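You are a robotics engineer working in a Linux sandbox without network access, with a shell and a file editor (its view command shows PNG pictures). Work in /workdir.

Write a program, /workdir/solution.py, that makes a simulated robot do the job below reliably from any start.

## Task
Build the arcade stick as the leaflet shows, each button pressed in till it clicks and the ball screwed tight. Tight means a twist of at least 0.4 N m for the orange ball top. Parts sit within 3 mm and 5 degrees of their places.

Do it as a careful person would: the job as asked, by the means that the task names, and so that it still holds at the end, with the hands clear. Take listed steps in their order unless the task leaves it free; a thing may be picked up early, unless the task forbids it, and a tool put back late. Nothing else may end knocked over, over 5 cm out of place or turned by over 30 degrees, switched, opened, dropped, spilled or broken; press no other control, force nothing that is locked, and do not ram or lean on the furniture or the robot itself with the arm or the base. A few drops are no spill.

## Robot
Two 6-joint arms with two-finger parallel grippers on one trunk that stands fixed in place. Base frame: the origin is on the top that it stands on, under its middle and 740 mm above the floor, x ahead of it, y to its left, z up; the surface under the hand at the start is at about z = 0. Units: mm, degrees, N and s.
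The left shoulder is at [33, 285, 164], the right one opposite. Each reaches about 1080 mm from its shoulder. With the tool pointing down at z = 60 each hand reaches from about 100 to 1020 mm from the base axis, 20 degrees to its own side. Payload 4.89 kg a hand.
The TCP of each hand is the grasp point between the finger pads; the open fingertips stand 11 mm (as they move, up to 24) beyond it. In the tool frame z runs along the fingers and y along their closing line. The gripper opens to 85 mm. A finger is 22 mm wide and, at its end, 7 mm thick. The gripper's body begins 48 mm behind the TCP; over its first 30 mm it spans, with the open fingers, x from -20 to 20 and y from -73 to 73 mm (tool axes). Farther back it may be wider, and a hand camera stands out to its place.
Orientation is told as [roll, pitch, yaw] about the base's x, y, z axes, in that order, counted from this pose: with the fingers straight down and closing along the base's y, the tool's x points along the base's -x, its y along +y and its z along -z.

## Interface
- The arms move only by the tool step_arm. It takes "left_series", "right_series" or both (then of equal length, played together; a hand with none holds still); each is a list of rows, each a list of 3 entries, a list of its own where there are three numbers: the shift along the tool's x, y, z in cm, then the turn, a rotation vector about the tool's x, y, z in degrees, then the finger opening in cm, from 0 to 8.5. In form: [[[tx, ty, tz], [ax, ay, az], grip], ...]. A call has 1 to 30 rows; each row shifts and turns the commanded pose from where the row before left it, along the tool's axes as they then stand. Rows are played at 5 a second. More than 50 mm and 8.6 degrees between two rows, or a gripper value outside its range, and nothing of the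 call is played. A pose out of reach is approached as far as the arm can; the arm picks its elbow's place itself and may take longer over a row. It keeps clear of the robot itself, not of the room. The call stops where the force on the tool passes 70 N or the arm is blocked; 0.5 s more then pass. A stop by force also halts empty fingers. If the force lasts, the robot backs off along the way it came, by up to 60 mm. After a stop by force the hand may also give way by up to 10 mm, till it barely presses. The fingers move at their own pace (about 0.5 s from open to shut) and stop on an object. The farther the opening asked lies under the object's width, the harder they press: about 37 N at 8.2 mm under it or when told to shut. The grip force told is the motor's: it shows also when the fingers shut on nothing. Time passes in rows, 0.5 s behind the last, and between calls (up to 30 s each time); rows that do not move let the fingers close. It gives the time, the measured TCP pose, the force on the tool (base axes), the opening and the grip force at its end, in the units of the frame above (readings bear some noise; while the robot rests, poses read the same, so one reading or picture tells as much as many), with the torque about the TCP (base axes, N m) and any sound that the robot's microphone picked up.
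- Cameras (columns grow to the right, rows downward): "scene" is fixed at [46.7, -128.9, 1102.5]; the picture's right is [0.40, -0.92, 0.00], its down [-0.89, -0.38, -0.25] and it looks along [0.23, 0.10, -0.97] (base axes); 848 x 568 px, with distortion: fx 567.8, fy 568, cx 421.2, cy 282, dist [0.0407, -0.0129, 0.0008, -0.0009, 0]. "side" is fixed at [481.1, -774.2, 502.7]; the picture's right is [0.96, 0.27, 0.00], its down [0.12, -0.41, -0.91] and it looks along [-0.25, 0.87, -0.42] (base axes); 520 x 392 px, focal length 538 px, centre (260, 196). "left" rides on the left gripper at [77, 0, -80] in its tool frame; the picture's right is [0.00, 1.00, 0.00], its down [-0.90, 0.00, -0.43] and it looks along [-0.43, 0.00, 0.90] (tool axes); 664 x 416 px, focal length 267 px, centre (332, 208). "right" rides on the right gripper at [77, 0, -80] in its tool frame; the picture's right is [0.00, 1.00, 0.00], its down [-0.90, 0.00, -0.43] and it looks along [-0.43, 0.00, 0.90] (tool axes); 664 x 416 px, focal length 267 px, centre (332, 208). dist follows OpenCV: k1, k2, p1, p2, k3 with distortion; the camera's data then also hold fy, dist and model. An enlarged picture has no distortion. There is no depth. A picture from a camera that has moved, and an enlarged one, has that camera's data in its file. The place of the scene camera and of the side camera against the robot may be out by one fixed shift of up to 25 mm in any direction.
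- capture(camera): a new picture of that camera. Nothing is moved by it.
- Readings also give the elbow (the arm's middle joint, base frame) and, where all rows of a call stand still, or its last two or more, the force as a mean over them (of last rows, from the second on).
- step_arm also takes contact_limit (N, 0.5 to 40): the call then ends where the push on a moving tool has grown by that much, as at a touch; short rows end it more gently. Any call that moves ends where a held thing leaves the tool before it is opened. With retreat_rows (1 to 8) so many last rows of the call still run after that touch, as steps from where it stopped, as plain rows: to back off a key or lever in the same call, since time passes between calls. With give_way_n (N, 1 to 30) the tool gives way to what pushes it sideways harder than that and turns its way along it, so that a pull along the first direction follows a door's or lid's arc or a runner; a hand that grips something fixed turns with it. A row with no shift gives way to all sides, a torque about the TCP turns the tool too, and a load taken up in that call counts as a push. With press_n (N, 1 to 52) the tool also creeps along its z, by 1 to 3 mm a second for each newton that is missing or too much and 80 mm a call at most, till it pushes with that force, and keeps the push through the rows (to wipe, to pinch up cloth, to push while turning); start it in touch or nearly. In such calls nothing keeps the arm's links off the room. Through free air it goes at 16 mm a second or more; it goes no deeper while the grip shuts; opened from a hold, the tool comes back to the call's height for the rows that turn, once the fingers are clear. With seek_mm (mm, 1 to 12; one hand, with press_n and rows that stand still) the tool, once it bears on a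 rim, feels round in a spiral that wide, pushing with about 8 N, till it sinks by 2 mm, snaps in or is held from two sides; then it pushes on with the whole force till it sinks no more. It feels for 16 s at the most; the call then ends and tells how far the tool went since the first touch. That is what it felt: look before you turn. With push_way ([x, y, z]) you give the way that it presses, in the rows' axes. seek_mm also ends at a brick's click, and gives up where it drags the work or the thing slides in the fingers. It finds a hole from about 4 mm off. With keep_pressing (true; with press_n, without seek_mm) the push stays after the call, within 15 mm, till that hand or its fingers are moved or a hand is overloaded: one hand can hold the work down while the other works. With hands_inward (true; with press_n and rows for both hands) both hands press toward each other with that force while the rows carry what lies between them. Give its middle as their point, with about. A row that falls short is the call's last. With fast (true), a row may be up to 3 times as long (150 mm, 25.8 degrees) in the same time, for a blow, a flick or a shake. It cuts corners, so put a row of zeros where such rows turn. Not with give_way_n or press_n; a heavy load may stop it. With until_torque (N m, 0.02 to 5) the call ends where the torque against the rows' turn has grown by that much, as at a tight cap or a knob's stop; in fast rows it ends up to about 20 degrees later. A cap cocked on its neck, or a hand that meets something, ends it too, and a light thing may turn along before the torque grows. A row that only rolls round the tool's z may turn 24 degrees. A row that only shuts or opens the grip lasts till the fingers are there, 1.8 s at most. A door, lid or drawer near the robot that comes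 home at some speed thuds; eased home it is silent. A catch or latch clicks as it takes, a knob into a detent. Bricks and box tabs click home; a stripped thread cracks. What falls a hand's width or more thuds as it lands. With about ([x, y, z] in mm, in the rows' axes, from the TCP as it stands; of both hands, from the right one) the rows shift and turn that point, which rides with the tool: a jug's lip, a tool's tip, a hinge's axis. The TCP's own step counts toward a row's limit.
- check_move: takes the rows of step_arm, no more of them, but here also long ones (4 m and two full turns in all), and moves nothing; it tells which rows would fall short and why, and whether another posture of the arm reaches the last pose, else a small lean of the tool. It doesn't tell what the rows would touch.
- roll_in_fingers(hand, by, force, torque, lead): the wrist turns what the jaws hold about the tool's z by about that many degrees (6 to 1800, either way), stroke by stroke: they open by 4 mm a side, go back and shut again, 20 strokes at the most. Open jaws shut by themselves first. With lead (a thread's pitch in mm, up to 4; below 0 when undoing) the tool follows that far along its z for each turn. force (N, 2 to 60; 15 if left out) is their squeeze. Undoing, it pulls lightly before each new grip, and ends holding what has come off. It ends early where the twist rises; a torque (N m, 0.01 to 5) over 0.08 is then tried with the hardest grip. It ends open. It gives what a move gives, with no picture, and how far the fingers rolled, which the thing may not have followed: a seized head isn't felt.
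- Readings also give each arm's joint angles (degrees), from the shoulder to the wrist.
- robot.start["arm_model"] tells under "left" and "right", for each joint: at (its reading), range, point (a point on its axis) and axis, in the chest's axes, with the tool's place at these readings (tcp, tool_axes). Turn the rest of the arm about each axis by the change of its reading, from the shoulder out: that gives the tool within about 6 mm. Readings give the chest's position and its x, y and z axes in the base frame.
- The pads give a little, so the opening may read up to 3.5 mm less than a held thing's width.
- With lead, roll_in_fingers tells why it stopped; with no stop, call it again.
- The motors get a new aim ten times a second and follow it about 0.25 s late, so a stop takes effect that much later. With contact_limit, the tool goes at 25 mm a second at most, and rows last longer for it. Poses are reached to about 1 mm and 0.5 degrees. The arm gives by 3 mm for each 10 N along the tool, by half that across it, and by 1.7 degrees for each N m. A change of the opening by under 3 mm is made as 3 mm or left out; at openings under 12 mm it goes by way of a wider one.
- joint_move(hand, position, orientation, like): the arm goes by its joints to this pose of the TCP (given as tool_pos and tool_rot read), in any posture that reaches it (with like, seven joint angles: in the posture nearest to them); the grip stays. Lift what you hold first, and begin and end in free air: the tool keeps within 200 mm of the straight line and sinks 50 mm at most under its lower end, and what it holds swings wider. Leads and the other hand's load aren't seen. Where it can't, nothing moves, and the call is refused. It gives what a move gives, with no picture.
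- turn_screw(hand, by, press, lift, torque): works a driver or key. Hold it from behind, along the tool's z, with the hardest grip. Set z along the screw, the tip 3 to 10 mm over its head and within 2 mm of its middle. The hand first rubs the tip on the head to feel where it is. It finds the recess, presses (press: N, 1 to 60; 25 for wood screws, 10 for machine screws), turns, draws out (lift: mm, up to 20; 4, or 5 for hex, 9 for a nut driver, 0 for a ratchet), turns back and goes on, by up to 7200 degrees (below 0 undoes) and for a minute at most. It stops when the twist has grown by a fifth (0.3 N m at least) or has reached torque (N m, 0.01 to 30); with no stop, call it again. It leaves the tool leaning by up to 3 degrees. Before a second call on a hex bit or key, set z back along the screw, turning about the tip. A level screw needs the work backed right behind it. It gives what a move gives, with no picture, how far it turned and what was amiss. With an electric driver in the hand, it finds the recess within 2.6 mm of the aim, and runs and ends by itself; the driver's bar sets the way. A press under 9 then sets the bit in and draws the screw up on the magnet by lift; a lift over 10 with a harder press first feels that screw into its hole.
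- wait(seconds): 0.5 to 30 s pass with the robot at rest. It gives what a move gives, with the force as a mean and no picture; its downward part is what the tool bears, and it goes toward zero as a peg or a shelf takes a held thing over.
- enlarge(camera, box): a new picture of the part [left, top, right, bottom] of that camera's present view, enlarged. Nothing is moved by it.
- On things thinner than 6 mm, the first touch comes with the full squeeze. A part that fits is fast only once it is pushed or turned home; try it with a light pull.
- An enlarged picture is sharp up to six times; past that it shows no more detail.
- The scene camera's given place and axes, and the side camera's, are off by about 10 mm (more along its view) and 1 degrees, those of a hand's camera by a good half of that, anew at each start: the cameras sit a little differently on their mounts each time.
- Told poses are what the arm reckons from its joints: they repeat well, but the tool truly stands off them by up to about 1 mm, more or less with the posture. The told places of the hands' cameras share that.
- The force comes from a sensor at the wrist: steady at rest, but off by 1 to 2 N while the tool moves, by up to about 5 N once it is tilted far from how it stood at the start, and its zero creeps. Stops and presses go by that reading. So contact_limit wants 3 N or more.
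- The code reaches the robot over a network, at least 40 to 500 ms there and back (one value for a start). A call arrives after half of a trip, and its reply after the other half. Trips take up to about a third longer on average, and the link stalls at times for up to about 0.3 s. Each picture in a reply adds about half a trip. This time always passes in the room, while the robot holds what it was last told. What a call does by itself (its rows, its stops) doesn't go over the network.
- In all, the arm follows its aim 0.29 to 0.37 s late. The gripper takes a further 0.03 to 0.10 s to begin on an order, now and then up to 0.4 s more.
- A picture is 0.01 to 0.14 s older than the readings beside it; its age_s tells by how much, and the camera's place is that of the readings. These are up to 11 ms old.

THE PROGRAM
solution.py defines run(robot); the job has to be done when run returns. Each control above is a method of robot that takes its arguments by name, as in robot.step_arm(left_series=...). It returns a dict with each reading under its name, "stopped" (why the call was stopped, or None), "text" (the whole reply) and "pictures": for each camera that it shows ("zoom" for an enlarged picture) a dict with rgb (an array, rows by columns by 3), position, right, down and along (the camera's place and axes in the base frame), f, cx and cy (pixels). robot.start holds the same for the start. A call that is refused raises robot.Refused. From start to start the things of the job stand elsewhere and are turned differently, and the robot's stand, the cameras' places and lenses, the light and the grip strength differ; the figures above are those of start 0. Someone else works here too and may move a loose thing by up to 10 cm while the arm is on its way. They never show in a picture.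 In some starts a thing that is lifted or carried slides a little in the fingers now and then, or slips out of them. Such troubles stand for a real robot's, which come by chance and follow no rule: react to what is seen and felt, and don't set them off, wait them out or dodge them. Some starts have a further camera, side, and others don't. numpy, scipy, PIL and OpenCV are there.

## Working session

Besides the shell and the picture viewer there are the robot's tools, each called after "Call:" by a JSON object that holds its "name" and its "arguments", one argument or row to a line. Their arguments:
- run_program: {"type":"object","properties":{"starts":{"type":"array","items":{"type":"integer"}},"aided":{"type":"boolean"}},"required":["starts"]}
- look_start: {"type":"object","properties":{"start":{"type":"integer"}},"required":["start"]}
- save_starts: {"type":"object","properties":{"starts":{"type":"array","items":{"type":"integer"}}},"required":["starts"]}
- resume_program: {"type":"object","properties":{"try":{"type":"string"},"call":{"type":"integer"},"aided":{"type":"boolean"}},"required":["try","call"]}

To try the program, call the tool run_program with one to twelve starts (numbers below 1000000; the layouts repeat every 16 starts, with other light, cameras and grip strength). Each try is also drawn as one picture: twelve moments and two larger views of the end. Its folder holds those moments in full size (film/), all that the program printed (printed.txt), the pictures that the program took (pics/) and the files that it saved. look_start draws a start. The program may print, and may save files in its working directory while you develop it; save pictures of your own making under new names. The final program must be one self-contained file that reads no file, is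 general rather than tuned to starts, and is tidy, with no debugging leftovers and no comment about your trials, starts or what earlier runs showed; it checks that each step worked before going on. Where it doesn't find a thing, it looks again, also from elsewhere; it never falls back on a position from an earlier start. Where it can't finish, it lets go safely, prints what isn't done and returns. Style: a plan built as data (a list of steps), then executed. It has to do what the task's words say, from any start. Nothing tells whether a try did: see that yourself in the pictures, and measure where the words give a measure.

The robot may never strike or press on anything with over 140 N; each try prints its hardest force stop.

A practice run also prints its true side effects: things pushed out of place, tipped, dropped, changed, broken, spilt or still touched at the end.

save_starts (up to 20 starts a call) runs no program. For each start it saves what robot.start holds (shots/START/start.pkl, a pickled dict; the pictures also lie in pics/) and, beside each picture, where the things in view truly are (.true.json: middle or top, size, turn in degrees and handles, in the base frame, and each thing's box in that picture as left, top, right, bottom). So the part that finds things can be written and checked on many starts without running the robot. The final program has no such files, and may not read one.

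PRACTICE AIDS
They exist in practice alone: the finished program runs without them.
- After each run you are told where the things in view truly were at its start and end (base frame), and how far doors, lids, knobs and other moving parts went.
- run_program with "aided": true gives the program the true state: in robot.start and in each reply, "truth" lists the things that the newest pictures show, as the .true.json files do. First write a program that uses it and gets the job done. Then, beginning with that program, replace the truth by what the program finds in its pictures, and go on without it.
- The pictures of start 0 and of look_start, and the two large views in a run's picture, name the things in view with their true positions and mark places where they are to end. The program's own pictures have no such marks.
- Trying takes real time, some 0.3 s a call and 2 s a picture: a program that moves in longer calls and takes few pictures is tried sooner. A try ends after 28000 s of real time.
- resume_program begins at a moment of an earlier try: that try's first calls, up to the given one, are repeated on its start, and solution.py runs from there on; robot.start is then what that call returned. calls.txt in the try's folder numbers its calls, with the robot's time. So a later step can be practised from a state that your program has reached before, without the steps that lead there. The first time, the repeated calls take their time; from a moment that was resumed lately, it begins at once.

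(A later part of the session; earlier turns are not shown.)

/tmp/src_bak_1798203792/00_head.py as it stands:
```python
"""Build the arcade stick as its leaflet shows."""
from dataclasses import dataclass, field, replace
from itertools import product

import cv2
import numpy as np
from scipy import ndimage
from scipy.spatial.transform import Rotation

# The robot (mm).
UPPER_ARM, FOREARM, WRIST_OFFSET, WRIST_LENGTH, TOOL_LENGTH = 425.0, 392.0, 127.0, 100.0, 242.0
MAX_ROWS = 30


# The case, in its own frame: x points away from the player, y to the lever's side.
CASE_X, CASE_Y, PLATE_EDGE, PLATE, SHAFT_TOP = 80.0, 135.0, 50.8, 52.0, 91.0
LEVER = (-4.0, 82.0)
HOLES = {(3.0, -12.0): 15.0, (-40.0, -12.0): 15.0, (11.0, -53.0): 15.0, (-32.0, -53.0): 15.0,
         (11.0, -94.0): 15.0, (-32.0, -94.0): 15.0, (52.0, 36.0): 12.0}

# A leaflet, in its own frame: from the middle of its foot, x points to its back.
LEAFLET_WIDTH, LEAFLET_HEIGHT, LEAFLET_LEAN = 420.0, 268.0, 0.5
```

View /tmp/a.png

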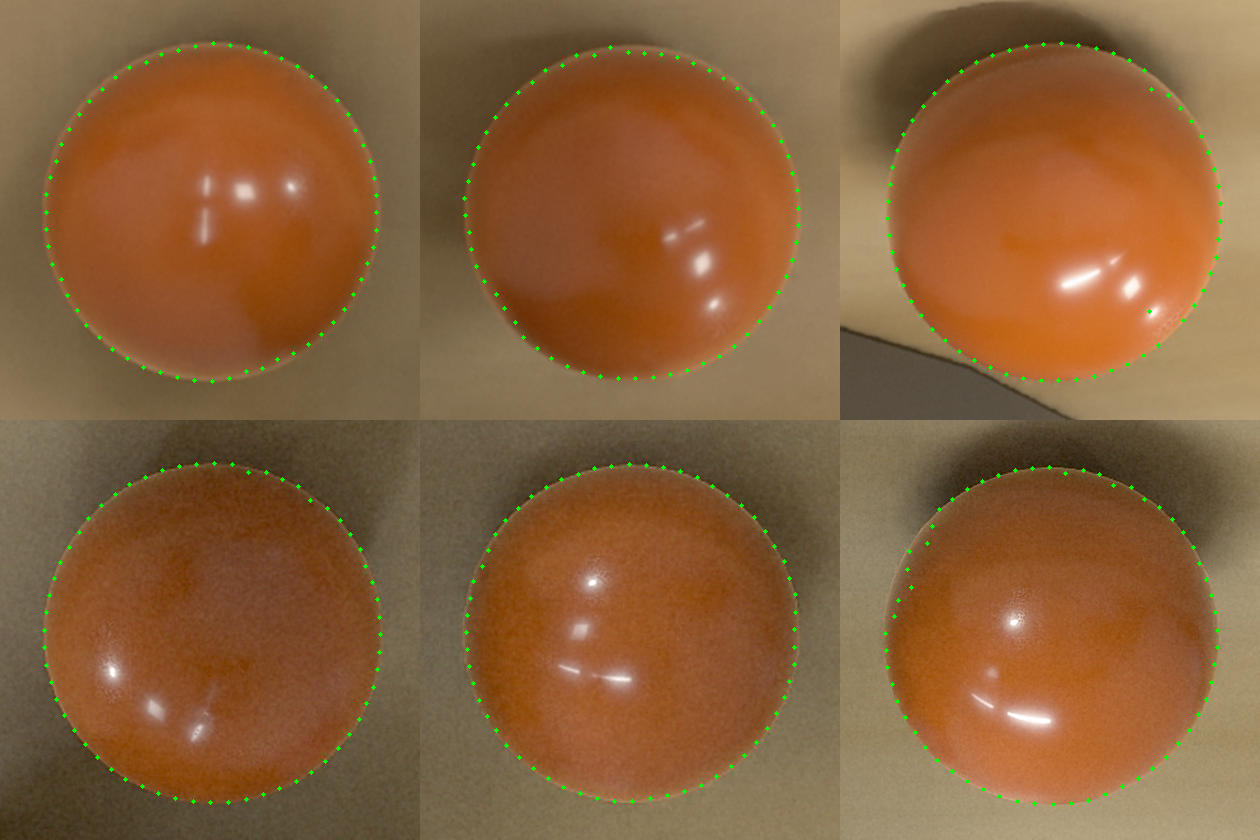

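```bash
cd /workdir && cat build.sh && wc -l src/*.py && cat src/00_head.py src/10_geometry.py src/20_view.py src/25_case.py
```

```text
cd /workdir; cat src/*.py "$@" > solution.py; python3 -m py_compile solution.py
   26 src/00_head.py
  106 src/10_geometry.py
  166 src/20_view.py
  111 src/25_case.py
  220 src/30_parts.py
  140 src/40_arm.py
   71 src/45_room.py
   67 src/50_mover.py
  169 src/60_scout.py
  319 src/70_builder.py
   26 src/80_plan.py
 1421 total
"""Build the arcade stick as its leaflet shows."""
from collections import deque
from dataclasses import dataclass, field, replace
from itertools import cycle, islice, product

import cv2
import numpy as np
from scipy import ndimage
from scipy.spatial.transform import Rotation

# The robot (mm).
UPPER_ARM, FOREARM, WRIST_OFFSET, WRIST_LENGTH, TOOL_LENGTH = 425.0, 392.0, 127.0, 100.0, 242.0
FINGER_WIDTH, WIDE_OPEN = 22.0, 85.0
MAX_ROWS = 30
CRUISE = 135.0

# The case, in its own frame: x points away from the player, y to the lever's side.
CASE_X, CASE_Y, PLATE_EDGE, PLATE, SHAFT_TOP = 80.0, 135.0, 50.8, 52.0, 91.0
LEVER = (-4.0, 82.0)
HOLES = {(3.0, -12.0): 15.0, (-40.0, -12.0): 15.0, (11.0, -53.0): 15.0, (-32.0, -53.0): 15.0,
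         (11.0, -94.0): 15.0, (-32.0, -94.0): 15.0, (52.0, 36.0): 12.0}

# A leaflet, in its own frame: from the middle of its foot, x points to its back.
LEAFLET_WIDTH, LEAFLET_HEIGHT, LEAFLET_LEAN = 420.0, 268.0, 0.5


# ---------------------------------------------------------------- geometry
# A pose is [x, y, z, yaw, pitch, roll] of a tool, in mm and degrees.

UP = np.array([0.0, 0.0, 1.0])
FINGERS_DOWN = np.diag([-1.0, 1.0, -1.0])


class Trouble(Exception):
    """A step went wrong in a way that another attempt may mend."""


def unit(v):
    v = np.asarray(v, float)
    return v / np.maximum(np.linalg.norm(v, axis=-1, keepdims=True), 1e-9)


def wrap(angle):
    return (angle + 180.0) % 360.0 - 180.0


def heading(yaw):
    return np.array([np.cos(np.radians(yaw)), np.sin(np.radians(yaw)), 0.0])


def angle_between(a, b):
    return float(np.degrees(np.arccos(np.clip(unit(a) @ unit(b), -1, 1))))


def turned(rotvec):
    return Rotation.from_rotvec(rotvec, degrees=True).as_matrix()


def axes_of(pose):
    """The tool's axes as the columns of a matrix, for one pose or many."""
    angles = np.asarray(pose, float)[..., 3:]
    return Rotation.from_euler("ZYX", angles, degrees=True).as_matrix() @ FINGERS_DOWN


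def pose_with(point, in_tool, yaw, pitch=0.0):
    """The pose that brings a point of the tool frame to a point of the room."""
    pose = np.array([0.0, 0.0, 0.0, yaw, pitch, 0.0])
    pose[:3] = np.asarray(point, float) - axes_of(pose) @ in_tool
    return pose


def raised(pose, by):
    return pose + [0, 0, by, 0, 0, 0]


def at_height(pose, z):
    return raised(pose, z - pose[2])


def backed(pose, by):
    """The pose drawn back along its fingers."""
    return pose - [*(by * axes_of(pose)[:, 2]), 0, 0, 0]


def between(a, b, mm, degrees):
    """Poses from a (left out) to b, no more than these steps apart."""
    count = max(np.linalg.norm(b[:3] - a[:3]) / mm, np.abs(b[3:] - a[3:]).sum() / degrees, 1)
    return np.linspace(a, b, int(np.ceil(count)) + 1)[1:]


def along(poses, mm, degrees):
    return np.vstack([between(a, b, mm, degrees) for a, b in zip(poses, poses[1:])])


def box_distance(points, low, high):
    out = np.maximum(np.asarray(low) - points, points - np.asarray(high))
    return np.linalg.norm(np.maximum(out, 0), axis=-1) + np.minimum(out.max(axis=-1), 0)


def rod_distance(points, a, b, radius):
    a, way = np.asarray(a, float), np.subtract(b, a)
    share = np.clip((points - a) @ way / (way @ way), 0, 1)
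    return np.linalg.norm(points - a - share[..., None] * way, axis=-1) - radius


def ball_gap(a, b):
    """The least gap between two sets of balls (x, y, z, radius), for each pose."""
    apart = np.linalg.norm(a[:, :, None, :3] - b[:, None, :, :3], axis=3)
    return (apart - a[:, :, None, 3] - b[:, None, :, 3]).min(axis=(1, 2))


def crossing(rays):
    """The point nearest to all the rays, each given by two of its points."""
    across = [np.eye(3) - np.outer(unit(b - a), unit(b - a)) for a, b in rays]
    return np.linalg.lstsq(sum(across), sum(m @ a for m, (a, _) in zip(across, rays)), rcond=None)[0]


@dataclass
class Placed:
    """A frame that stands on the table, turned about the vertical."""
    x: float
    y: float
    yaw: float
    z: float = 0.0

    def to_room(self, points):
        return np.asarray(points, float) @ turned(UP * self.yaw).T + [self.x, self.y, self.z]

    def to_own(self, points):
        return (np.asarray(points, float) - [self.x, self.y, self.z]) @ turned(UP * self.yaw)


# ---------------------------------------------------------------- pictures

class Camera:
    """One hand's camera: its lens, its told place on the tool, how it is off that, and how it shows the wood."""

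    def __init__(self, picture, pose):
        tool = axes_of(pose)
        self.focal, self.centre = picture["f"], np.array([picture["cx"], picture["cy"]])
        self.size = np.array(picture["rgb"].shape[1::-1])
        self.place = (picture["position"] - pose[:3]) @ tool
        self.axes = tool.T @ np.column_stack([picture["right"], picture["down"], picture["along"]])
        self.mount = np.zeros(6)
        self.calibrated = False
        self.wood = None

    def box(self, point, span):
        """The part of the picture that shows span mm all round a point of the tool frame."""
        own = ((point - self.place) @ self.axes - self.mount[:3]) @ turned(self.mount[3:])
        half = self.size * np.clip(self.focal * span / own[2] / self.size[1], 1 / 12, 1 / 2)
        middle = np.clip(self.centre + self.focal * own[:2] / own[2], half, self.size - half)
        return [int(edge) for edge in (*(middle - half), *(middle + half))]


class View:
    """One picture of a hand's camera, with the hand's pose at the time."""

    def __init__(self, picture, camera, pose, opening):
        self.camera, self.pose, self.opening = camera, pose, opening
        self.focal, self.centre = picture["f"], np.array([picture["cx"], picture["cy"]]) - 0.5
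        self.told_place = np.array(picture["position"], float)
        self.told_axes = np.column_stack([picture["right"], picture["down"], picture["along"]])
        self.rgb = np.asarray(picture["rgb"], np.float32)
        self.free = self.beside_fingers()
        red, green, blue = cv2.split(np.log(cv2.GaussianBlur(self.rgb, (0, 0), 0.9) + 6))
        self.tones = np.dstack([red - green, blue - green, np.maximum(np.maximum(red, green), blue)])
        if camera.wood is None:
            warm = self.free & (np.abs(self.tones - (0.2, -0.38, 5.0)) < (0.14, 0.19, 0.7)).all(axis=2)
            camera.wood = np.median(self.tones[warm], axis=0) if warm.any() else np.array([0.2, -0.36, 5.0])
        self.tones -= camera.wood.astype(np.float32)
        wood = self.free & (np.hypot(self.tones[..., 0], self.tones[..., 1]) < 0.1)
        if wood.mean() > 0.03:
            self.tones[..., 2] -= np.median(self.tones[..., 2][wood])

    def stance(self, mount=None):
        """The camera's place, and its axes as columns."""
        mount = self.camera.mount if mount is None else mount
        return self.told_place + self.told_axes @ mount[:3], self.told_axes @ turned(mount[3:])

    def project(self, points, mount=None):
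        place, axes = self.stance(mount)
        own = (np.asarray(points, float) - place) @ axes
        return self.centre + self.focal * own[..., :2] / np.maximum(own[..., 2:], 1.0)

    def scale(self, points):
        """Pixels to the millimetre at these points."""
        place, axes = self.stance()
        return self.focal / np.maximum((np.asarray(points, float) - place) @ axes[:, 2], 1.0)

    def onto(self, pixels, z):
        """Where the rays through the pixels meet the level z."""
        place, axes = self.stance()
        flat = (np.asarray(pixels, float) - self.centre) / self.focal
        rays = flat @ axes[:, :2].T + axes[:, 2]
        return place + rays * (z - place[2]) / np.minimum(rays[..., 2:], -0.05)

    def beside_fingers(self):
        """Which pixels the hand's own fingers leave free."""
        free = np.ones(self.rgb.shape[:2], np.uint8)
        tip, pad = tip_reach(self.opening), self.opening / 2
        slack = 1.0 if self.camera.calibrated else 4.0
        pieces = ([(12, pad, pad + 8.5, tip), (12, pad, pad + 9, tip - 50)],
                  [(8, pad + 4, pad + 12, tip - 12), (8, pad + 4, pad + 19, tip - 45)],
                  [(14, pad + 4, pad + 24, tip - 45), (19, pad / 2, pad / 2 + 50, -58)])
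        for side, piece in product((1, -1), pieces):
            corners = [(i * (x + slack), side * y, z + slack) for x, inner, outer, z in piece
                       for i in (1, -1) for y in (inner - slack, outer + slack)]
            pixels = self.project(self.pose[:3] + np.array(corners) @ axes_of(self.pose).T)
            cv2.fillConvexPoly(free, cv2.convexHull(np.round(pixels).astype(np.int32)), 0)
        return free > 0

    @staticmethod
    def sample(image, pixels):
        at = np.asarray(pixels, np.float32)
        grid = at.reshape(at.shape[0], -1, 2)
        values = cv2.remap(np.asarray(image, np.float32), grid, None, cv2.INTER_LINEAR)
        return values.reshape(at.shape[:-1] + image.shape[2:])

    def shows(self, pixels):
        return self.sample(self.free, pixels) > 0.99

    def mask(self, colour):
        """The pixels of a colour."""
        return self.free & COLOURS[colour](*np.moveaxis(self.tones, 2, 0))

    def edges(self, pixels, normals, reach, contrasts):
        """How far along each normal, within reach pixels, the clearest edge lies, and how clear it is.

        Each of the contrasts is a way in which the tones may change across the edge, going outward.
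        """
        step = max(0.5, reach / 24)
        offsets = np.arange(-np.ceil(reach / step) - 2, np.ceil(reach / step) + 3) * step
        line = pixels[:, None] + offsets[:, None] * normals[:, None]
        tones = self.sample(self.tones, line) @ np.transpose(contrasts)
        seen = ndimage.minimum_filter1d(self.shows(line), 5, axis=1)[:, 2:-2]
        slope = (tones[:, 4:] + tones[:, 3:-1] - tones[:, 1:-3] - tones[:, :-4]).max(axis=2) / 2 * seen
        best = (slope * np.exp(-0.5 * (offsets[2:-2] / reach) ** 2)).argmax(axis=1)
        across = offsets[best + 2, None] + np.linspace(-3, 3, 13)
        colours = self.sample(self.rgb, pixels[:, None] + across[..., None] * normals[:, None])
        colours = colours - colours[:, :1]
        gone = (colours * colours[:, -1:]).sum(axis=2) / np.maximum((colours[:, -1:] ** 2).sum(axis=2), 1.0)
        return across[:, -1] + 0.25 - 0.5 * np.clip(gone, 0, 1).sum(axis=1), slope[np.arange(len(best)), best]


# Colours as tests on redness, blueness and brightness, all as logarithms against the table's wood.
COLOURS = {
    "wood": lambda red, blue, bright: (np.abs(red - 0.015) < 0.075) & (np.abs(blue + 0.02) < 0.13) & (bright > -1.2),
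    "plate": lambda red, blue, bright: (red < -0.16) & (blue > 0.2) & (blue < 0.68) & (np.abs(bright + 1) < 0.75),
    "red": lambda red, blue, bright: (red > 0.38) & (blue > -0.13),
    "orange": lambda red, blue, bright: (red > 0.3) & (blue < -0.15),
    "yellow": lambda red, blue, bright: (red < 0.25) & (blue < -0.28),
    "blue": lambda red, blue, bright: (red < -0.33) & (blue > 0.64),
    "white": lambda red, blue, bright: (np.abs(red + 0.15) < 0.08) & (np.abs(blue - 0.25) < 0.11) & (bright > -0.75),
    "black": lambda red, blue, bright: bright < -0.9,
}
# How those three change from a part of a colour to what lies around it.
CONTRASTS = {"red": ((-1, 0, 0),), "orange": ((-1, 0.3, 0), (0, 0, 0.5)), "yellow": ((0, 1, 0),),
             "blue": ((0.7, -0.7, 0),), "white": ((1.2, -1.2, 0), (-0.7, 0.7, -0.5)), "black": ((0.3, -0.3, 0.6),)}


def fit_edges(views, contour, place, start, loose, contrasts, reaches):
    """Fit a model to the edges in the views.

    contour(values, view) gives the model's points that show as an edge, with their normals in the picture;
    place(values, view, points) gives their pixels and the pixels to the millimetre. The values are held to
    their start within about loose. Gives the values, and the share of the contour that lies on an edge.
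    """
    values = start = np.asarray(start, float)
    for reach in reaches:
        marks = []
        for view in views:
            points, normals = contour(values, view)
            if len(points) < 8:
                continue
            pixels, scale = place(values, view, points)
            seen = view.shows(pixels)
            if seen.sum() >= 8:
                offsets, clear = view.edges(pixels[seen], normals[seen], max(reach * scale, 2.5), contrasts)
                marks.append((view, points[seen], normals[seen], pixels[seen] + offsets[:, None] * normals[seen],
                              max(scale, 2.0), clear > 0.03))
        if not marks:
            return start, 0.0

        def apart(trial):
            return np.concatenate([((place(trial, view, points)[0] - edge) * normals).sum(axis=1) / scale
                                   for view, points, normals, edge, scale, _ in marks])

        clear = np.concatenate([mark[-1] for mark in marks])
        for _ in range(3):
            now = apart(values)
            slopes = np.column_stack([apart(values + nudge) - now for nudge in 0.02 * np.eye(len(start))]) / 0.02
            trust = clear / (1 + (now / (0.25 * reach)) ** 2) / (0.5 * reach) ** 2
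            values = values - np.linalg.solve(slopes.T @ (trust[:, None] * slopes) + np.diag(np.power(loose, -2.0)),
                                              slopes.T @ (trust * now) + (values - start) / np.square(loose))
    return values, float(np.mean(clear & (np.abs(apart(values)) < 0.45)))


# ---------------------------------------------------------------- the case and the leaflets

CELL = 3.0
GRID = np.stack(np.meshgrid(np.arange(-90, 750, CELL), np.arange(-720, 720, CELL), indexing="ij"), axis=-1)
CASE_CONTRASTS = ((0.7, -0.7, 0.4), (0.0, 0.0, -0.3))


def from_above(views, colour, z):
    """For each cell of the grid at level z: the share of the views that show the colour there, and their count."""
    points = np.dstack([GRID, np.full(GRID.shape[:2], z)])
    hits, count = np.zeros((2, *GRID.shape[:2]))
    for view in views:
        pixels = view.project(points)
        seen = view.shows(pixels) & (np.linalg.norm(points - view.stance()[0], axis=2) < 1.7 * view.stance()[0][2])
        hits += seen * view.sample(view.mask(colour), pixels)
        count += seen
    return hits / np.maximum(count, 1), count


def matches(layers, pattern, radius, yaws):
    """How well a pattern fits the layers at each cell, at its best yaw, and that yaw."""
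    span = np.arange(-(radius // CELL), radius // CELL + 1) * CELL
    cells = np.stack(np.meshgrid(span, span, [0.0], indexing="ij"), axis=-1)[:, :, 0]
    best, best_yaw = np.full(GRID.shape[:2], -np.inf), np.zeros(GRID.shape[:2])
    for yaw in yaws:
        x, y, _ = np.moveaxis(Placed(0, 0, yaw).to_own(cells), -1, 0)
        score = sum(cv2.filter2D(np.float32(layer), -1, np.float32(weights), borderType=cv2.BORDER_CONSTANT)
                    for layer, weights in zip(layers, pattern(x, y)))
        best_yaw[score > best] = yaw
        best = np.maximum(best, score)
    return best, best_yaw


def share(mask):
    return mask / mask.sum()


def spot_case(views):
    """Roughly where the case stands: a dark oblong with its holes, or None."""
    def pattern(x, y):
        out = np.maximum(np.abs(x) - CASE_X, np.abs(y) - CASE_Y)
        holes = sum(share(np.hypot(x - u, y - v) < radius - 2) - share(np.hypot(x + u, y + v) < radius - 2)
                    for (u, v), radius in HOLES.items())
        return [0.5 * share(out < 0) + 0.5 * share((out < 0) & (out > -15)) - share((out > 0) & (out < 15))
                - 0.05 * holes]

    score, yaw = matches([from_above(views, "plate", PLATE)[0]], pattern, 180, range(-180, 180, 3))
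    best = np.unravel_index(score.argmax(), score.shape)
    return Placed(*GRID[best], yaw[best]) if score[best] > 0.5 else None


def spot_table_ends(views):
    """How far the table's wood runs ahead and to the left; walls may stand there."""
    wood = ndimage.binary_opening(from_above(views, "wood", 0.0)[0] > 0.5, np.ones((7, 7)))
    patches, _ = ndimage.label(wood)
    table = patches == np.bincount(patches[wood], minlength=1).argmax()
    return GRID[table].max(axis=0)


def spot_leaflets(views, far_wall):
    """Where leaflets stand: by the long straight foot where paper meets the table."""
    def pattern(x, y):
        side = np.abs(y) - LEAFLET_WIDTH / 2
        front, back = share((side < 0) & (x < 0) & (x > -12)), share((side < 0) & (x > 0) & (x < 12))
        ends = share((side > 0) & (side < 30) & (np.abs(x) < 9))
        return [0.5 * front - back + 0.15 * ends, 0.5 * back - front - 0.15 * ends]

    layers = [from_above(views, colour, 0.0)[0] for colour in ("wood", "white")]
    score, yaw = matches(layers, pattern, 250, np.arange(-30, 31, 1.5))
    score[GRID[..., 0] > far_wall - 40] = 0
    leaflets = []
    while score.max() > 0.3:
        best = np.unravel_index(score.argmax(), score.shape)
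        leaflets.append(Placed(*GRID[best], yaw[best]))
        score[np.abs(GRID[..., 1] - GRID[best][1]) < 0.9 * LEAFLET_WIDTH] = 0
    return leaflets


def case_edges(case, view):
    """Points on the plate's outline, with their normals in the picture; a thin strip of wall would blur an edge."""
    eye, half = case.to_own(view.stance()[0]), (CASE_X, CASE_Y)
    points, ways = [np.zeros((0, 3))], [np.zeros((0, 3))]
    for axis, sign in product((0, 1), (1, -1)):
        if not -3 < sign * eye[axis] - half[axis] < 25:
            way = np.cross(UP, sign * np.eye(3)[axis])
            run = np.arange(4 - half[1 - axis], half[1 - axis] - 3, 3)[:, None]
            points.append(sign * half[axis] * np.eye(3)[axis] + PLATE_EDGE * UP + run * way)
            ways.append(np.tile(way, (len(run), 1)))
    points, ways = np.vstack(points), np.vstack(ways)
    run = unit(view.project(case.to_room(points + ways)) - view.project(case.to_room(points)))
    return points, run[:, ::-1] * (-1, 1)


def fit_case(views, case, reaches, camera=None):
    """The case's exact place and how well it fits; with a camera, that camera's mount is fitted along."""
    def place(values, view, points):
        points = Placed(*values[:3]).to_room(points)
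        return view.project(points, values[3:] if camera else None), float(np.median(view.scale(points)))

    def contour(values, view):
        return case_edges(Placed(*values[:3]), view)

    start, loose = [case.x, case.y, case.yaw], [10, 10, 5]
    if camera:
        start, loose = [*start, *camera.mount], [*loose, 5, 5, 10, 0.7, 0.7, 0.7]
    values, fit = fit_edges(views, contour, place, start, loose, CASE_CONTRASTS, reaches)
    if camera and fit > 0.6:
        camera.mount, camera.calibrated = values[3:], True
    return Placed(*values[:3]), fit
```

```bash
cd /workdir && cat src/30_parts.py src/40_arm.py src/45_room.py
```

```text
# ---------------------------------------------------------------- the parts

@dataclass(frozen=True)
class Kind:
    """A kind of part: a round thing made of convex pieces, each a run of (radius, height over its middle).

    It is gripped at the height hold, with the fingertips depth beyond that, asking squeeze under its width.
    """
    name: str
    colour: str
    pieces: tuple
    hold: float = 8.0
    depth: float = 11.0
    squeeze: float = 8.0
    either_way_up: bool = False

    @property
    def head(self):
        """What shows of it once its body is down a hole."""
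        return replace(self, pieces=self.pieces[1:] or self.pieces)

    @property
    def rings(self):
        return np.vstack(self.pieces)

    @property
    def width(self):
        return 2 * self.rings[:, 0].max()

    @property
    def area(self):
        """About how large its outline is, seen at a slant."""
        return 0.7 * self.width * (self.width + 0.45 * np.ptp(self.rings[:, 1]))

    def extent(self, axis, way):
        """How far the part reaches from its middle along a direction."""
        lean = np.clip(axis @ way, -1, 1)
        return float((self.rings @ (np.sqrt(1 - lean ** 2), lean)).max())


def button(name, colour, radius):
    body = ((radius - 2.6, -14.8), (radius - 1.7, -13.6), (radius - 1.7, 7))
    flange = ((radius, 7), (radius, 9.3), (radius - 3, 10.5))
    cap = ((radius - 4.5, 10), (radius - 4.5, 13.3), (radius - 6, 14.3), (radius / 3, 15))
    return Kind(name, colour, (body, flange, cap))


BALL_RADIUS, BALL_FLAT = 17.5, 15.5
RED, YELLOW, BLUE = (button(colour + " button", colour, 16.5) for colour in ("red", "yellow", "blue"))
WHITE = button("white button", "white", 13.5)
SLEEVE = Kind("sleeve", "black", (((6, -15), (6, 15)),), either_way_up=True)
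WASHER = Kind("washer", "white", (((19, -1), (19, 1)),), hold=0.0, depth=6.0, squeeze=4.0, either_way_up=True)
BALL = Kind("ball top", "orange", (tuple((BALL_RADIUS * np.cos(angle), BALL_RADIUS * np.sin(angle)) for angle in
                                         np.linspace(-np.arcsin(BALL_FLAT / BALL_RADIUS), np.pi / 2, 20)),),
            hold=0.0, depth=9.5)
SPOKES = np.array([heading(angle)[:2] for angle in range(0, 360, 6)])


@dataclass
class Part:
    """A part as it was seen: its middle, the way its top points, and how well that fits the pictures."""
    kind: Kind
    middle: np.ndarray
    axis: np.ndarray = field(default_factory=UP.copy)
    fit: float = 0.0

    @property
    def axes(self):
        side = unit(np.cross(self.axis, np.eye(3)[np.abs(self.axis).argmin()]))
        return np.column_stack([side, np.cross(self.axis, side), self.axis])

    @property
    def bottom(self):
        return self.middle[2] - self.kind.extent(self.axis, -UP)

    @property
    def tilt(self):
        return angle_between(self.axis, UP)

    def to_tool(self, pose):
        return replace(self, middle=(self.middle - pose[:3]) @ axes_of(pose), axis=self.axis @ axes_of(pose))

    def to_room(self, pose):
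        return replace(self, middle=pose[:3] + axes_of(pose) @ self.middle, axis=axes_of(pose) @ self.axis)

    def hulls(self, view, axes=None):
        """For each piece, the corners of its outline in a view: in the part's own frame, and in pixels."""
        for piece in self.kind.pieces:
            own = np.vstack([np.column_stack([radius * SPOKES, np.full(len(SPOKES), z)]) for radius, z in piece])
            pixels = np.float32(view.project(self.middle + own @ (self.axes if axes is None else axes).T))
            corners = cv2.convexHull(pixels, returnPoints=False)[:, 0]
            yield own[corners], pixels[corners]

    def outline(self, view, axes):
        """Points all round the part's outline in a view, in its own frame, and their normals in the picture."""
        hulls, points, normals = list(self.hulls(view, axes)), [], []
        step = max(0.8 * view.scale(self.middle), 1.0)
        for own, pixels in hulls:
            own, pixels = np.vstack([own, own[:1]]), np.vstack([pixels, pixels[:1]])
            way = np.concatenate([[0], np.cumsum(np.linalg.norm(np.diff(pixels, axis=0), axis=1))])
            stops = np.arange(0, way[-1], step)
            own, pixels = (np.column_stack([np.interp(stops, way, c) for c in a.T]) for a in (own, pixels))
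            run = unit(np.roll(pixels, -1, axis=0) - np.roll(pixels, 1, axis=0))
            bare = [sum(cv2.pointPolygonTest(hull, tuple(pixel), True) > -step / 2 for _, hull in hulls) < 2
                    for pixel in pixels]
            points.append(own[bare])
            normals.append(run[bare, ::-1] * (1, -1))
        return np.vstack(points), np.vstack(normals)

    def shadow(self, view):
        """The pixels that the part covers."""
        covered = np.zeros(view.free.shape, np.uint8)
        for _, pixels in self.hulls(view):
            cv2.fillConvexPoly(covered, np.round(pixels).astype(np.int32), 1)
        return covered > 0

    def fitted(self, views, reaches, shift=(6.0, 6.0, 6.0), lean=0.01, frame=np.eye(3), floor=-np.inf):
        """The part as the views show it above the floor.

        It is free to shift (mm, along the frame's axes) and to lean (degrees) by about so much.
        """
        own_axes = self.axes

        def posed(values):
            return self.middle + frame @ values[:3], own_axes @ turned([*values[3:], 0])

        def contour(values, view):
            middle, axes = posed(values)
            points, normals = replace(self, middle=middle).outline(view, axes)
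            above = middle[2] + points @ axes[2] > floor
            return points[above], normals[above]

        def place(values, view, points):
            middle, axes = posed(values)
            return view.project(middle + points @ axes.T), float(view.scale(middle))

        values, fit = fit_edges(views, contour, place, np.zeros(5), [*shift, lean, lean],
                                CONTRASTS[self.kind.colour], reaches)
        middle, axes = posed(values)
        return Part(self.kind, middle, axes[:, 2], fit)

    def has_colour(self, views):
        """Whether the views show the part's colour within its outline."""
        inside = [view.mask(self.kind.colour)[self.shadow(view) & view.free] for view in views]
        return np.concatenate([[False], *inside]).mean() > 0.3


def best_of(parts):
    return max(parts, key=lambda part: part.fit)


def recognise(kind, middle, views):
    """The part that the views show about there, whichever way up it is."""
    part = Part(kind, middle).fitted(views, (6, 3, 1.5, 1))
    if part.fit > 0.85 or kind is BALL:
        return part
    sunk = replace(Part(kind.head, middle - 10 * UP).fitted(views, (6, 3, 1.5, 1)), kind=kind)
    axes = [UP, -UP] + [heading(yaw) + rise * UP for yaw in range(0, 360, 30) for rise in (0.0, 1.0)]
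    other = best_of(Part(kind, middle, unit(axis)).fitted(views, (8, 4, 2, 1), lean=20) for axis in axes)
    other = other.fitted(views, (2, 1, 1), lean=10)
    if kind.either_way_up and other.axis[2] < 0:
        other.axis = -other.axis
    part = best_of([part, sunk]) if abs(sunk.middle[2] - PLATE + 4) < 5 else part
    return other if other.fit > part.fit + 0.05 else part


def orient_ball(ball, views):
    """The ball with the axis that best explains the dents in its outline and the dark bore in its flat side."""
    heights = np.linspace(-1, 1, 4000)
    flats = np.sqrt(1 - heights[:, None] ** 2) * [heading(137.508 * i) for i in range(len(heights))] + np.outer(heights, UP)
    flats = flats[(heights == -1) | (heights > -BALL_FLAT / BALL_RADIUS)]
    side = unit(np.cross(flats, (0.6, 0.8, 0.01)))
    circle = SPOKES[::6] @ np.stack([side, np.cross(flats, side)], axis=1)
    score = 8.0 * (flats[:, 2] == -1)
    for view in views:
        sight = view.stance()[0] - ball.middle
        sine = BALL_RADIUS / np.linalg.norm(sight)
        rim = np.column_stack([np.sqrt(1 - sine ** 2) * SPOKES, np.full(len(SPOKES), sine)])
        rim = rim @ replace(ball, axis=unit(sight)).axes.T
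        pixels, outer = (view.project(ball.middle + (BALL_RADIUS + out) * rim) for out in (-0.8, 0.2))
        scale = np.linalg.norm(outer - pixels, axis=1)
        offsets, clear = view.edges(pixels, unit(outer - pixels), 2.2 * scale.mean(), CONTRASTS["orange"])
        across, deep = flats @ rim.T, np.abs(flats @ unit(sight - BALL_RADIUS * rim).T)
        cut = np.arccos(BALL_FLAT / np.maximum(BALL_RADIUS * np.hypot(across, deep), BALL_FLAT))
        radii = BALL_RADIUS * np.cos(np.maximum(cut - np.arctan2(deep, across), 0))
        misfit = (BALL_RADIUS - 0.8 + offsets / scale - radii)[:, clear > 0.05]
        drift = np.column_stack([SPOKES, np.ones(len(SPOKES))])[clear > 0.05]
        misfit -= np.clip(misfit, -0.8, 0.8) @ drift @ np.linalg.pinv(drift)
        score -= np.minimum((misfit / 0.4) ** 2, 2).sum(axis=1)

        middles = ball.middle + BALL_FLAT * flats[:, None]
        bore, face = (view.sample(view.tones[..., 2], view.project(middles + radius * circle)) for radius in (1.8, 5.0))
        facing = np.clip((flats @ unit(sight) - 0.2) / 0.3, 0, 1)
        score += 40 * facing * (np.clip(np.median(face, axis=1) - bore.mean(axis=1), 0, 0.9) - 0.3)
    return replace(ball, axis=-flats[score.argmax()])


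def blobs(view, kind):
    """The compact patches of a part's colour: their middle, their pixel count, and how bare it is around them."""
    mask = view.mask(kind.colour)
    scale = view.scale(view.onto(np.array(mask.shape[::-1]) / 2, 20.0))
    if kind.colour == "black":
        size = int(22 * scale) | 1
        bright = np.ascontiguousarray(view.tones[..., 2])
        mask = view.free & (cv2.morphologyEx(bright, cv2.MORPH_BLACKHAT, np.ones((size, size))) > 0.6)
        mask &= bright < -0.5
    size = int(2 * scale) | 1
    mask = cv2.morphologyEx(np.uint8(mask), cv2.MORPH_OPEN, np.ones((max(size, 3),) * 2))
    for contour in cv2.findContours(mask, cv2.RETR_EXTERNAL, cv2.CHAIN_APPROX_NONE)[0]:
        moments, radius = cv2.moments(contour), cv2.minEnclosingCircle(contour)[1]
        area = moments["m00"] + len(contour) / 2
        if moments["m00"] > 8 and area > 0.3 * np.pi * radius ** 2:
            middle = np.array([moments["m10"], moments["m01"]]) / moments["m00"]
            ring = middle + (radius + 2 + 4 * scale) * SPOKES
            seen = view.shows(ring)
            red, _, bright = view.sample(view.tones, ring).T
            if seen.mean() > 0.6:
                yield middle, area, float(np.mean(((red > -0.07) & (bright > -1.3))[seen]))


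# ---------------------------------------------------------------- the arms

def tip_reach(opening):
    """How far the fingertips stand beyond the TCP."""
    return np.sqrt(57.15 ** 2 - (opening / 2 - 5.4) ** 2) - 32.9


def tip_height(pose, opening):
    """The height of the fingertips' lowest corner."""
    pitch = np.radians(pose[4])
    return pose[2] - tip_reach(opening) * np.cos(pitch) - FINGER_WIDTH / 2 * abs(np.sin(pitch))


def hand_balls(opening):
    """Balls (x, y, z, radius in the tool frame) that fill out the gripper and its camera."""
    tip, pad = tip_reach(opening), opening / 2
    finger = [(7.5, pad + 3.5, tip - 3.5, 4), (7.5, pad + 3.5, tip - 11, 4.5), (4, pad + 7, tip - 21, 8),
              (4, pad + 8, tip - 33, 9), (11, pad + 8, tip - 46, 9), (6, pad + 24, tip - 51, 9),
              (4, pad / 2 + 42, -48, 12), (4, 58, -72, 14), (0, 22, -68, 21)]
    body = [(0, 0, -100, 40), (0, 0, -128, 41), (0, 0, -160, 43), (0, 0, -195, 46),
            (82, 0, -92, 28), (52, 0, -112, 15)]
    return np.array([(x * i, y * j, z, r) for x, y, z, r in finger for i in (1, -1) for j in (1, -1)] + body)


class Arm:
    """One arm: its readings, its shape in any pose, and its plain moves."""

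    def __init__(self, robot, hand):
        self.robot, self.hand = robot, hand
        self.side = 1 if hand == "left" else -1
        model = robot.start["arm_model"][hand]
        joints = np.array(model["point"]) + robot.start["chest position"]
        self.base = joints[0]
        self.read(robot.start)
        self.asked_opening = min(self.opening, WIDE_OPEN)
        self.held = None
        self.camera = Camera(robot.start["pictures"][hand], self.pose)
        self.park = np.array([self.base[0] + 60, self.base[1] - self.side * 300, 690, -self.side * 10, 0, 0.0])

    def read(self, reply):
        roll, pitch, yaw = reply[self.hand + "_tool_rot"]
        self.pose = self.unwound(np.array([*reply[self.hand + "_tool_pos"], yaw, pitch, roll]))
        self.opening = reply[self.hand + "_opening"]
        self.squeezes = reply[self.hand + "_finger_force"] > 3.0
        return reply

    def plane(self, wrist):
        """The angle of the vertical plane in which the arm folds to bring its wrist there."""
        way = wrist[..., :2] - self.base[:2]
        offset = np.arcsin(np.minimum(WRIST_OFFSET / np.linalg.norm(way, axis=-1), 1))
        return np.arctan2(way[..., 1], way[..., 0]) + self.side * offset

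    def unwound(self, pose):
        """The same pose, with its yaw as the last joint can reach it."""
        ahead = np.degrees(self.plane(pose[:3] - TOOL_LENGTH * axes_of(pose)[:, 2]))
        return np.array([*pose[:3], ahead + wrap(pose[3] - ahead), *pose[4:]])

    def shape(self, poses, opening, held=None):
        """Balls (x, y, z, radius) of hand, wrist, forearm and upper arm, and which poses are in reach."""
        tool = axes_of(poses)
        wrist = poses[:, :3] - TOOL_LENGTH * tool[:, :, 2]
        plane = self.plane(wrist)
        ahead = np.stack([np.cos(plane), np.sin(plane), 0 * plane], axis=1)
        inward = self.side * np.cross(ahead, UP)
        bend = self.side * np.cross(inward, tool[:, :, 2])
        knee = wrist - WRIST_LENGTH * unit(bend)
        span = knee - WRIST_OFFSET * inward - self.base
        out, rise = (span * ahead).sum(axis=1), span[:, 2]
        length = np.hypot(out, rise)
        lean = np.arctan2(out, rise) - np.arccos(
            np.clip((UPPER_ARM ** 2 + length ** 2 - FOREARM ** 2) / (2 * UPPER_ARM * length), -1, 1))
        upper = UPPER_ARM * (np.sin(lean)[:, None] * ahead + np.cos(lean)[:, None] * UP)
        twist = np.degrees(np.arctan2((tool[:, :, 1] * bend).sum(axis=1), -(tool[:, :, 0] * bend).sum(axis=1)))
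        in_reach = ((length > 165) & (length < UPPER_ARM + FOREARM - 5) & (np.abs(twist) < 168)
                    & (np.abs(poses[:, 3] - np.degrees(plane)) < 200) & (np.linalg.norm(bend, axis=1) > 0.45)
                    & (np.linalg.norm(wrist[:, :2] - self.base[:2], axis=1) > WRIST_OFFSET + 25))

        def chain(a, b, radius, count):
            points = np.linspace(a, b, count, axis=1)
            return np.concatenate([points, np.full((*points.shape[:2], 1), radius)], axis=2)

        own = np.vstack([hand_balls(opening), *([(*held.middle, 19.0)] if held else [])])
        hand = np.concatenate([poses[:, None, :3] + own[:, :3] @ tool.transpose(0, 2, 1),
                               np.tile(own[:, 3:], (len(poses), 1, 1))], axis=2)
        base, shoulder = np.tile(self.base, (len(poses), 1)), self.base + 145 * inward
        wrists = [chain(wrist, knee, 62, 2), chain(knee - 60 * inward, knee - 120 * inward, 60, 2)]
        forearm = chain(base + upper, base + span, 50, 9)
        trunk = [chain(base * [1, 1, 0], base, 75, 4), chain(base, shoulder, 68, 3),
                 chain(shoulder, shoulder + upper, 56, 8), chain(shoulder + upper, base + upper, 66, 3)]
        return hand, np.concatenate(wrists, axis=1), forearm, np.concatenate(trunk, axis=1), in_reach

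    def rows(self, poses, opening):
        rows, last = [], self.pose
        for pose in poses:
            tool = axes_of(last)
            turn = Rotation.from_matrix(tool.T @ axes_of(pose)).as_rotvec(degrees=True)
            rows.append([(tool.T @ (pose[:3] - last[:3]) / 10).tolist(), turn.tolist(), opening / 10])
            last = pose
        return rows

    def play(self, rows, **options):
        return self.read(self.robot.step_arm(**{self.hand + "_series": rows}, **options))

    def can_reach(self, poses):
        """The robot's own word on whether it can follow these poses and keep clear of itself."""
        for mm, degrees in ((50, 25), (100, 45), (200, 90)):
            rows = self.rows(along([self.pose, *poses], mm, degrees), self.asked_opening)
            if len(rows) <= MAX_ROWS:
                break
        try:
            return "fall short" not in self.robot.check_move(**{self.hand + "_series": rows})["text"]
        except self.robot.Refused:
            return False

    def move(self, *poses, mm=35, **options):
        """Go through the poses in straight lines; the last reply tells whether something stopped it."""
        rows = self.rows(along([self.pose, *poses], mm, 8), self.asked_opening)
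        for first in range(0, len(rows), MAX_ROWS):
            reply = self.play(rows[first:first + MAX_ROWS], **options)
            if reply["stopped"]:
                break
        return reply

    def hold_still(self, rows=1, **options):
        return self.play([[[0, 0, 0], [0, 0, 0], self.asked_opening / 10]] * rows, **options)

    def grip(self, opening, **options):
        self.asked_opening = float(np.clip(opening, 0, WIDE_OPEN))
        return self.hold_still(**options)

    def look(self, point=None, span=40.0):
        """A picture of the hand's camera: the whole of it, or enlarged round a point."""
        if point is None:
            picture = self.robot.capture(camera=self.hand)["pictures"][self.hand]
        else:
            box = self.camera.box((point - self.pose[:3]) @ axes_of(self.pose), span)
            picture = self.robot.enlarge(camera=self.hand, box=box)["pictures"]["zoom"]
        return View(picture, self.camera, self.pose, self.opening)


# ---------------------------------------------------------------- the room

class Room:
    """What is known to stand where, and how far a point is from it."""

    def __init__(self, bases):
        self.bases = bases
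        self.fitted = []
        self.case, self.leaflets = None, []
        self.far_wall, self.left_wall = 680.0, max(base[1] for base in bases) + 115

    def furnish(self, case, views):
        self.case = case
        self.far_wall, self.left_wall = np.maximum(spot_table_ends(views), (self.far_wall, self.left_wall))
        self.leaflets = spot_leaflets(views, self.far_wall)

    def distance(self, points):
        x, y, z = np.moveaxis(points, -1, 0)
        gaps = [self.left_wall - y, self.far_wall - x,
                box_distance(points, (-105, -28, 0), (72, 28, 104)),
                rod_distance(points, (0, 0, 0), (0, 0, 20), 56),
                rod_distance(points, (0, 0, 100), (-150, 0, 780), 26),
                box_distance(points, (-200, -75, 750), (-50, 75, 900))]
        if self.case is None:
            return np.min(gaps + [np.maximum(z - LEAFLET_HEIGHT, 300 - x), z - SHAFT_TOP], axis=0)
        for leaflet in self.leaflets:
            back, side, _ = np.moveaxis(leaflet.to_own(points), -1, 0)
            face = (LEAFLET_LEAN * z - back) / np.hypot(1, LEAFLET_LEAN)
            out = np.stack([np.maximum(face, z - LEAFLET_HEIGHT), np.abs(side) - LEAFLET_WIDTH / 2])
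            gaps.append(np.linalg.norm(np.maximum(out, 0), axis=0) + np.minimum(out.max(axis=0), 0))
        own = self.case.to_own(points)
        gaps.append(box_distance(own, (-CASE_X, -CASE_Y, 0), (CASE_X, CASE_Y, PLATE)))
        gaps.append(rod_distance(own, (*LEVER, PLATE), (*LEVER, SHAFT_TOP - 6), 6))
        return np.min(gaps, axis=0)

    def ground(self, point):
        """The height of what lies under a point: the case's plate or the table."""
        return PLATE if (np.abs(self.case.to_own(point)[:2]) < (CASE_X, CASE_Y)).all() else 0.0

    def in_sight(self, eye, point):
        """Whether nothing known stands between the two."""
        ray = np.linspace(eye, point + 20 * unit(eye - point), 40)
        feet = [rod_distance(ray, base * (1, 1, 0), base, 78) for base in self.bases]
        return min(self.distance(ray).min(), np.min(feet)) > -5

    def is_fitted(self, kind, point):
        """Whether a part of that colour has already been built in there."""
        own = self.case.to_own(point)[:2]
        return any(other.colour == kind.colour and np.hypot(*(own - seat[:2])) < 15 for other, seat in self.fitted)

    def sightings(self, kind, views):
        """Where a loose part of this kind seems to be, each place with a measure of doubt."""
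        for view in views:
            eye, axes = view.stance()
            for pixel, area, bare in blobs(view, kind):
                point = view.onto(pixel, PLATE + 12)
                if not self.ground(point):
                    point = view.onto(pixel, 18.0)
                odd = abs(np.log(area / view.scale(point) ** 2 * (unit(point - eye) @ axes[:, 2]) / kind.area))
                if (odd < 0.9 and point[0] > -70 and (bare > 0.5 or self.ground(point))
                        and angle_between(eye - point, UP) < 58 and self.in_sight(eye, point)
                        and not self.is_fitted(kind, point)):
                    yield odd + 1 - bare + np.hypot(point[0] - self.case.x, point[1] - self.case.y) / 600, point

    def free_spots(self, views, near):
        """Bare places on the table that the views show, the nearest and roomiest first."""
        wood, count = from_above(views, "wood", 0.0)
        room = ndimage.distance_transform_edt((wood > 0.6) & (count > 0))[::5, ::5] * CELL
        spots = GRID[::5, ::5][room > 35]
        cost = np.linalg.norm(spots - near[:2], axis=1) - 5 * np.minimum(room[room > 35], 75)
        return [np.array([*spot, 0.0]) for spot in spots[cost.argsort()]]
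```

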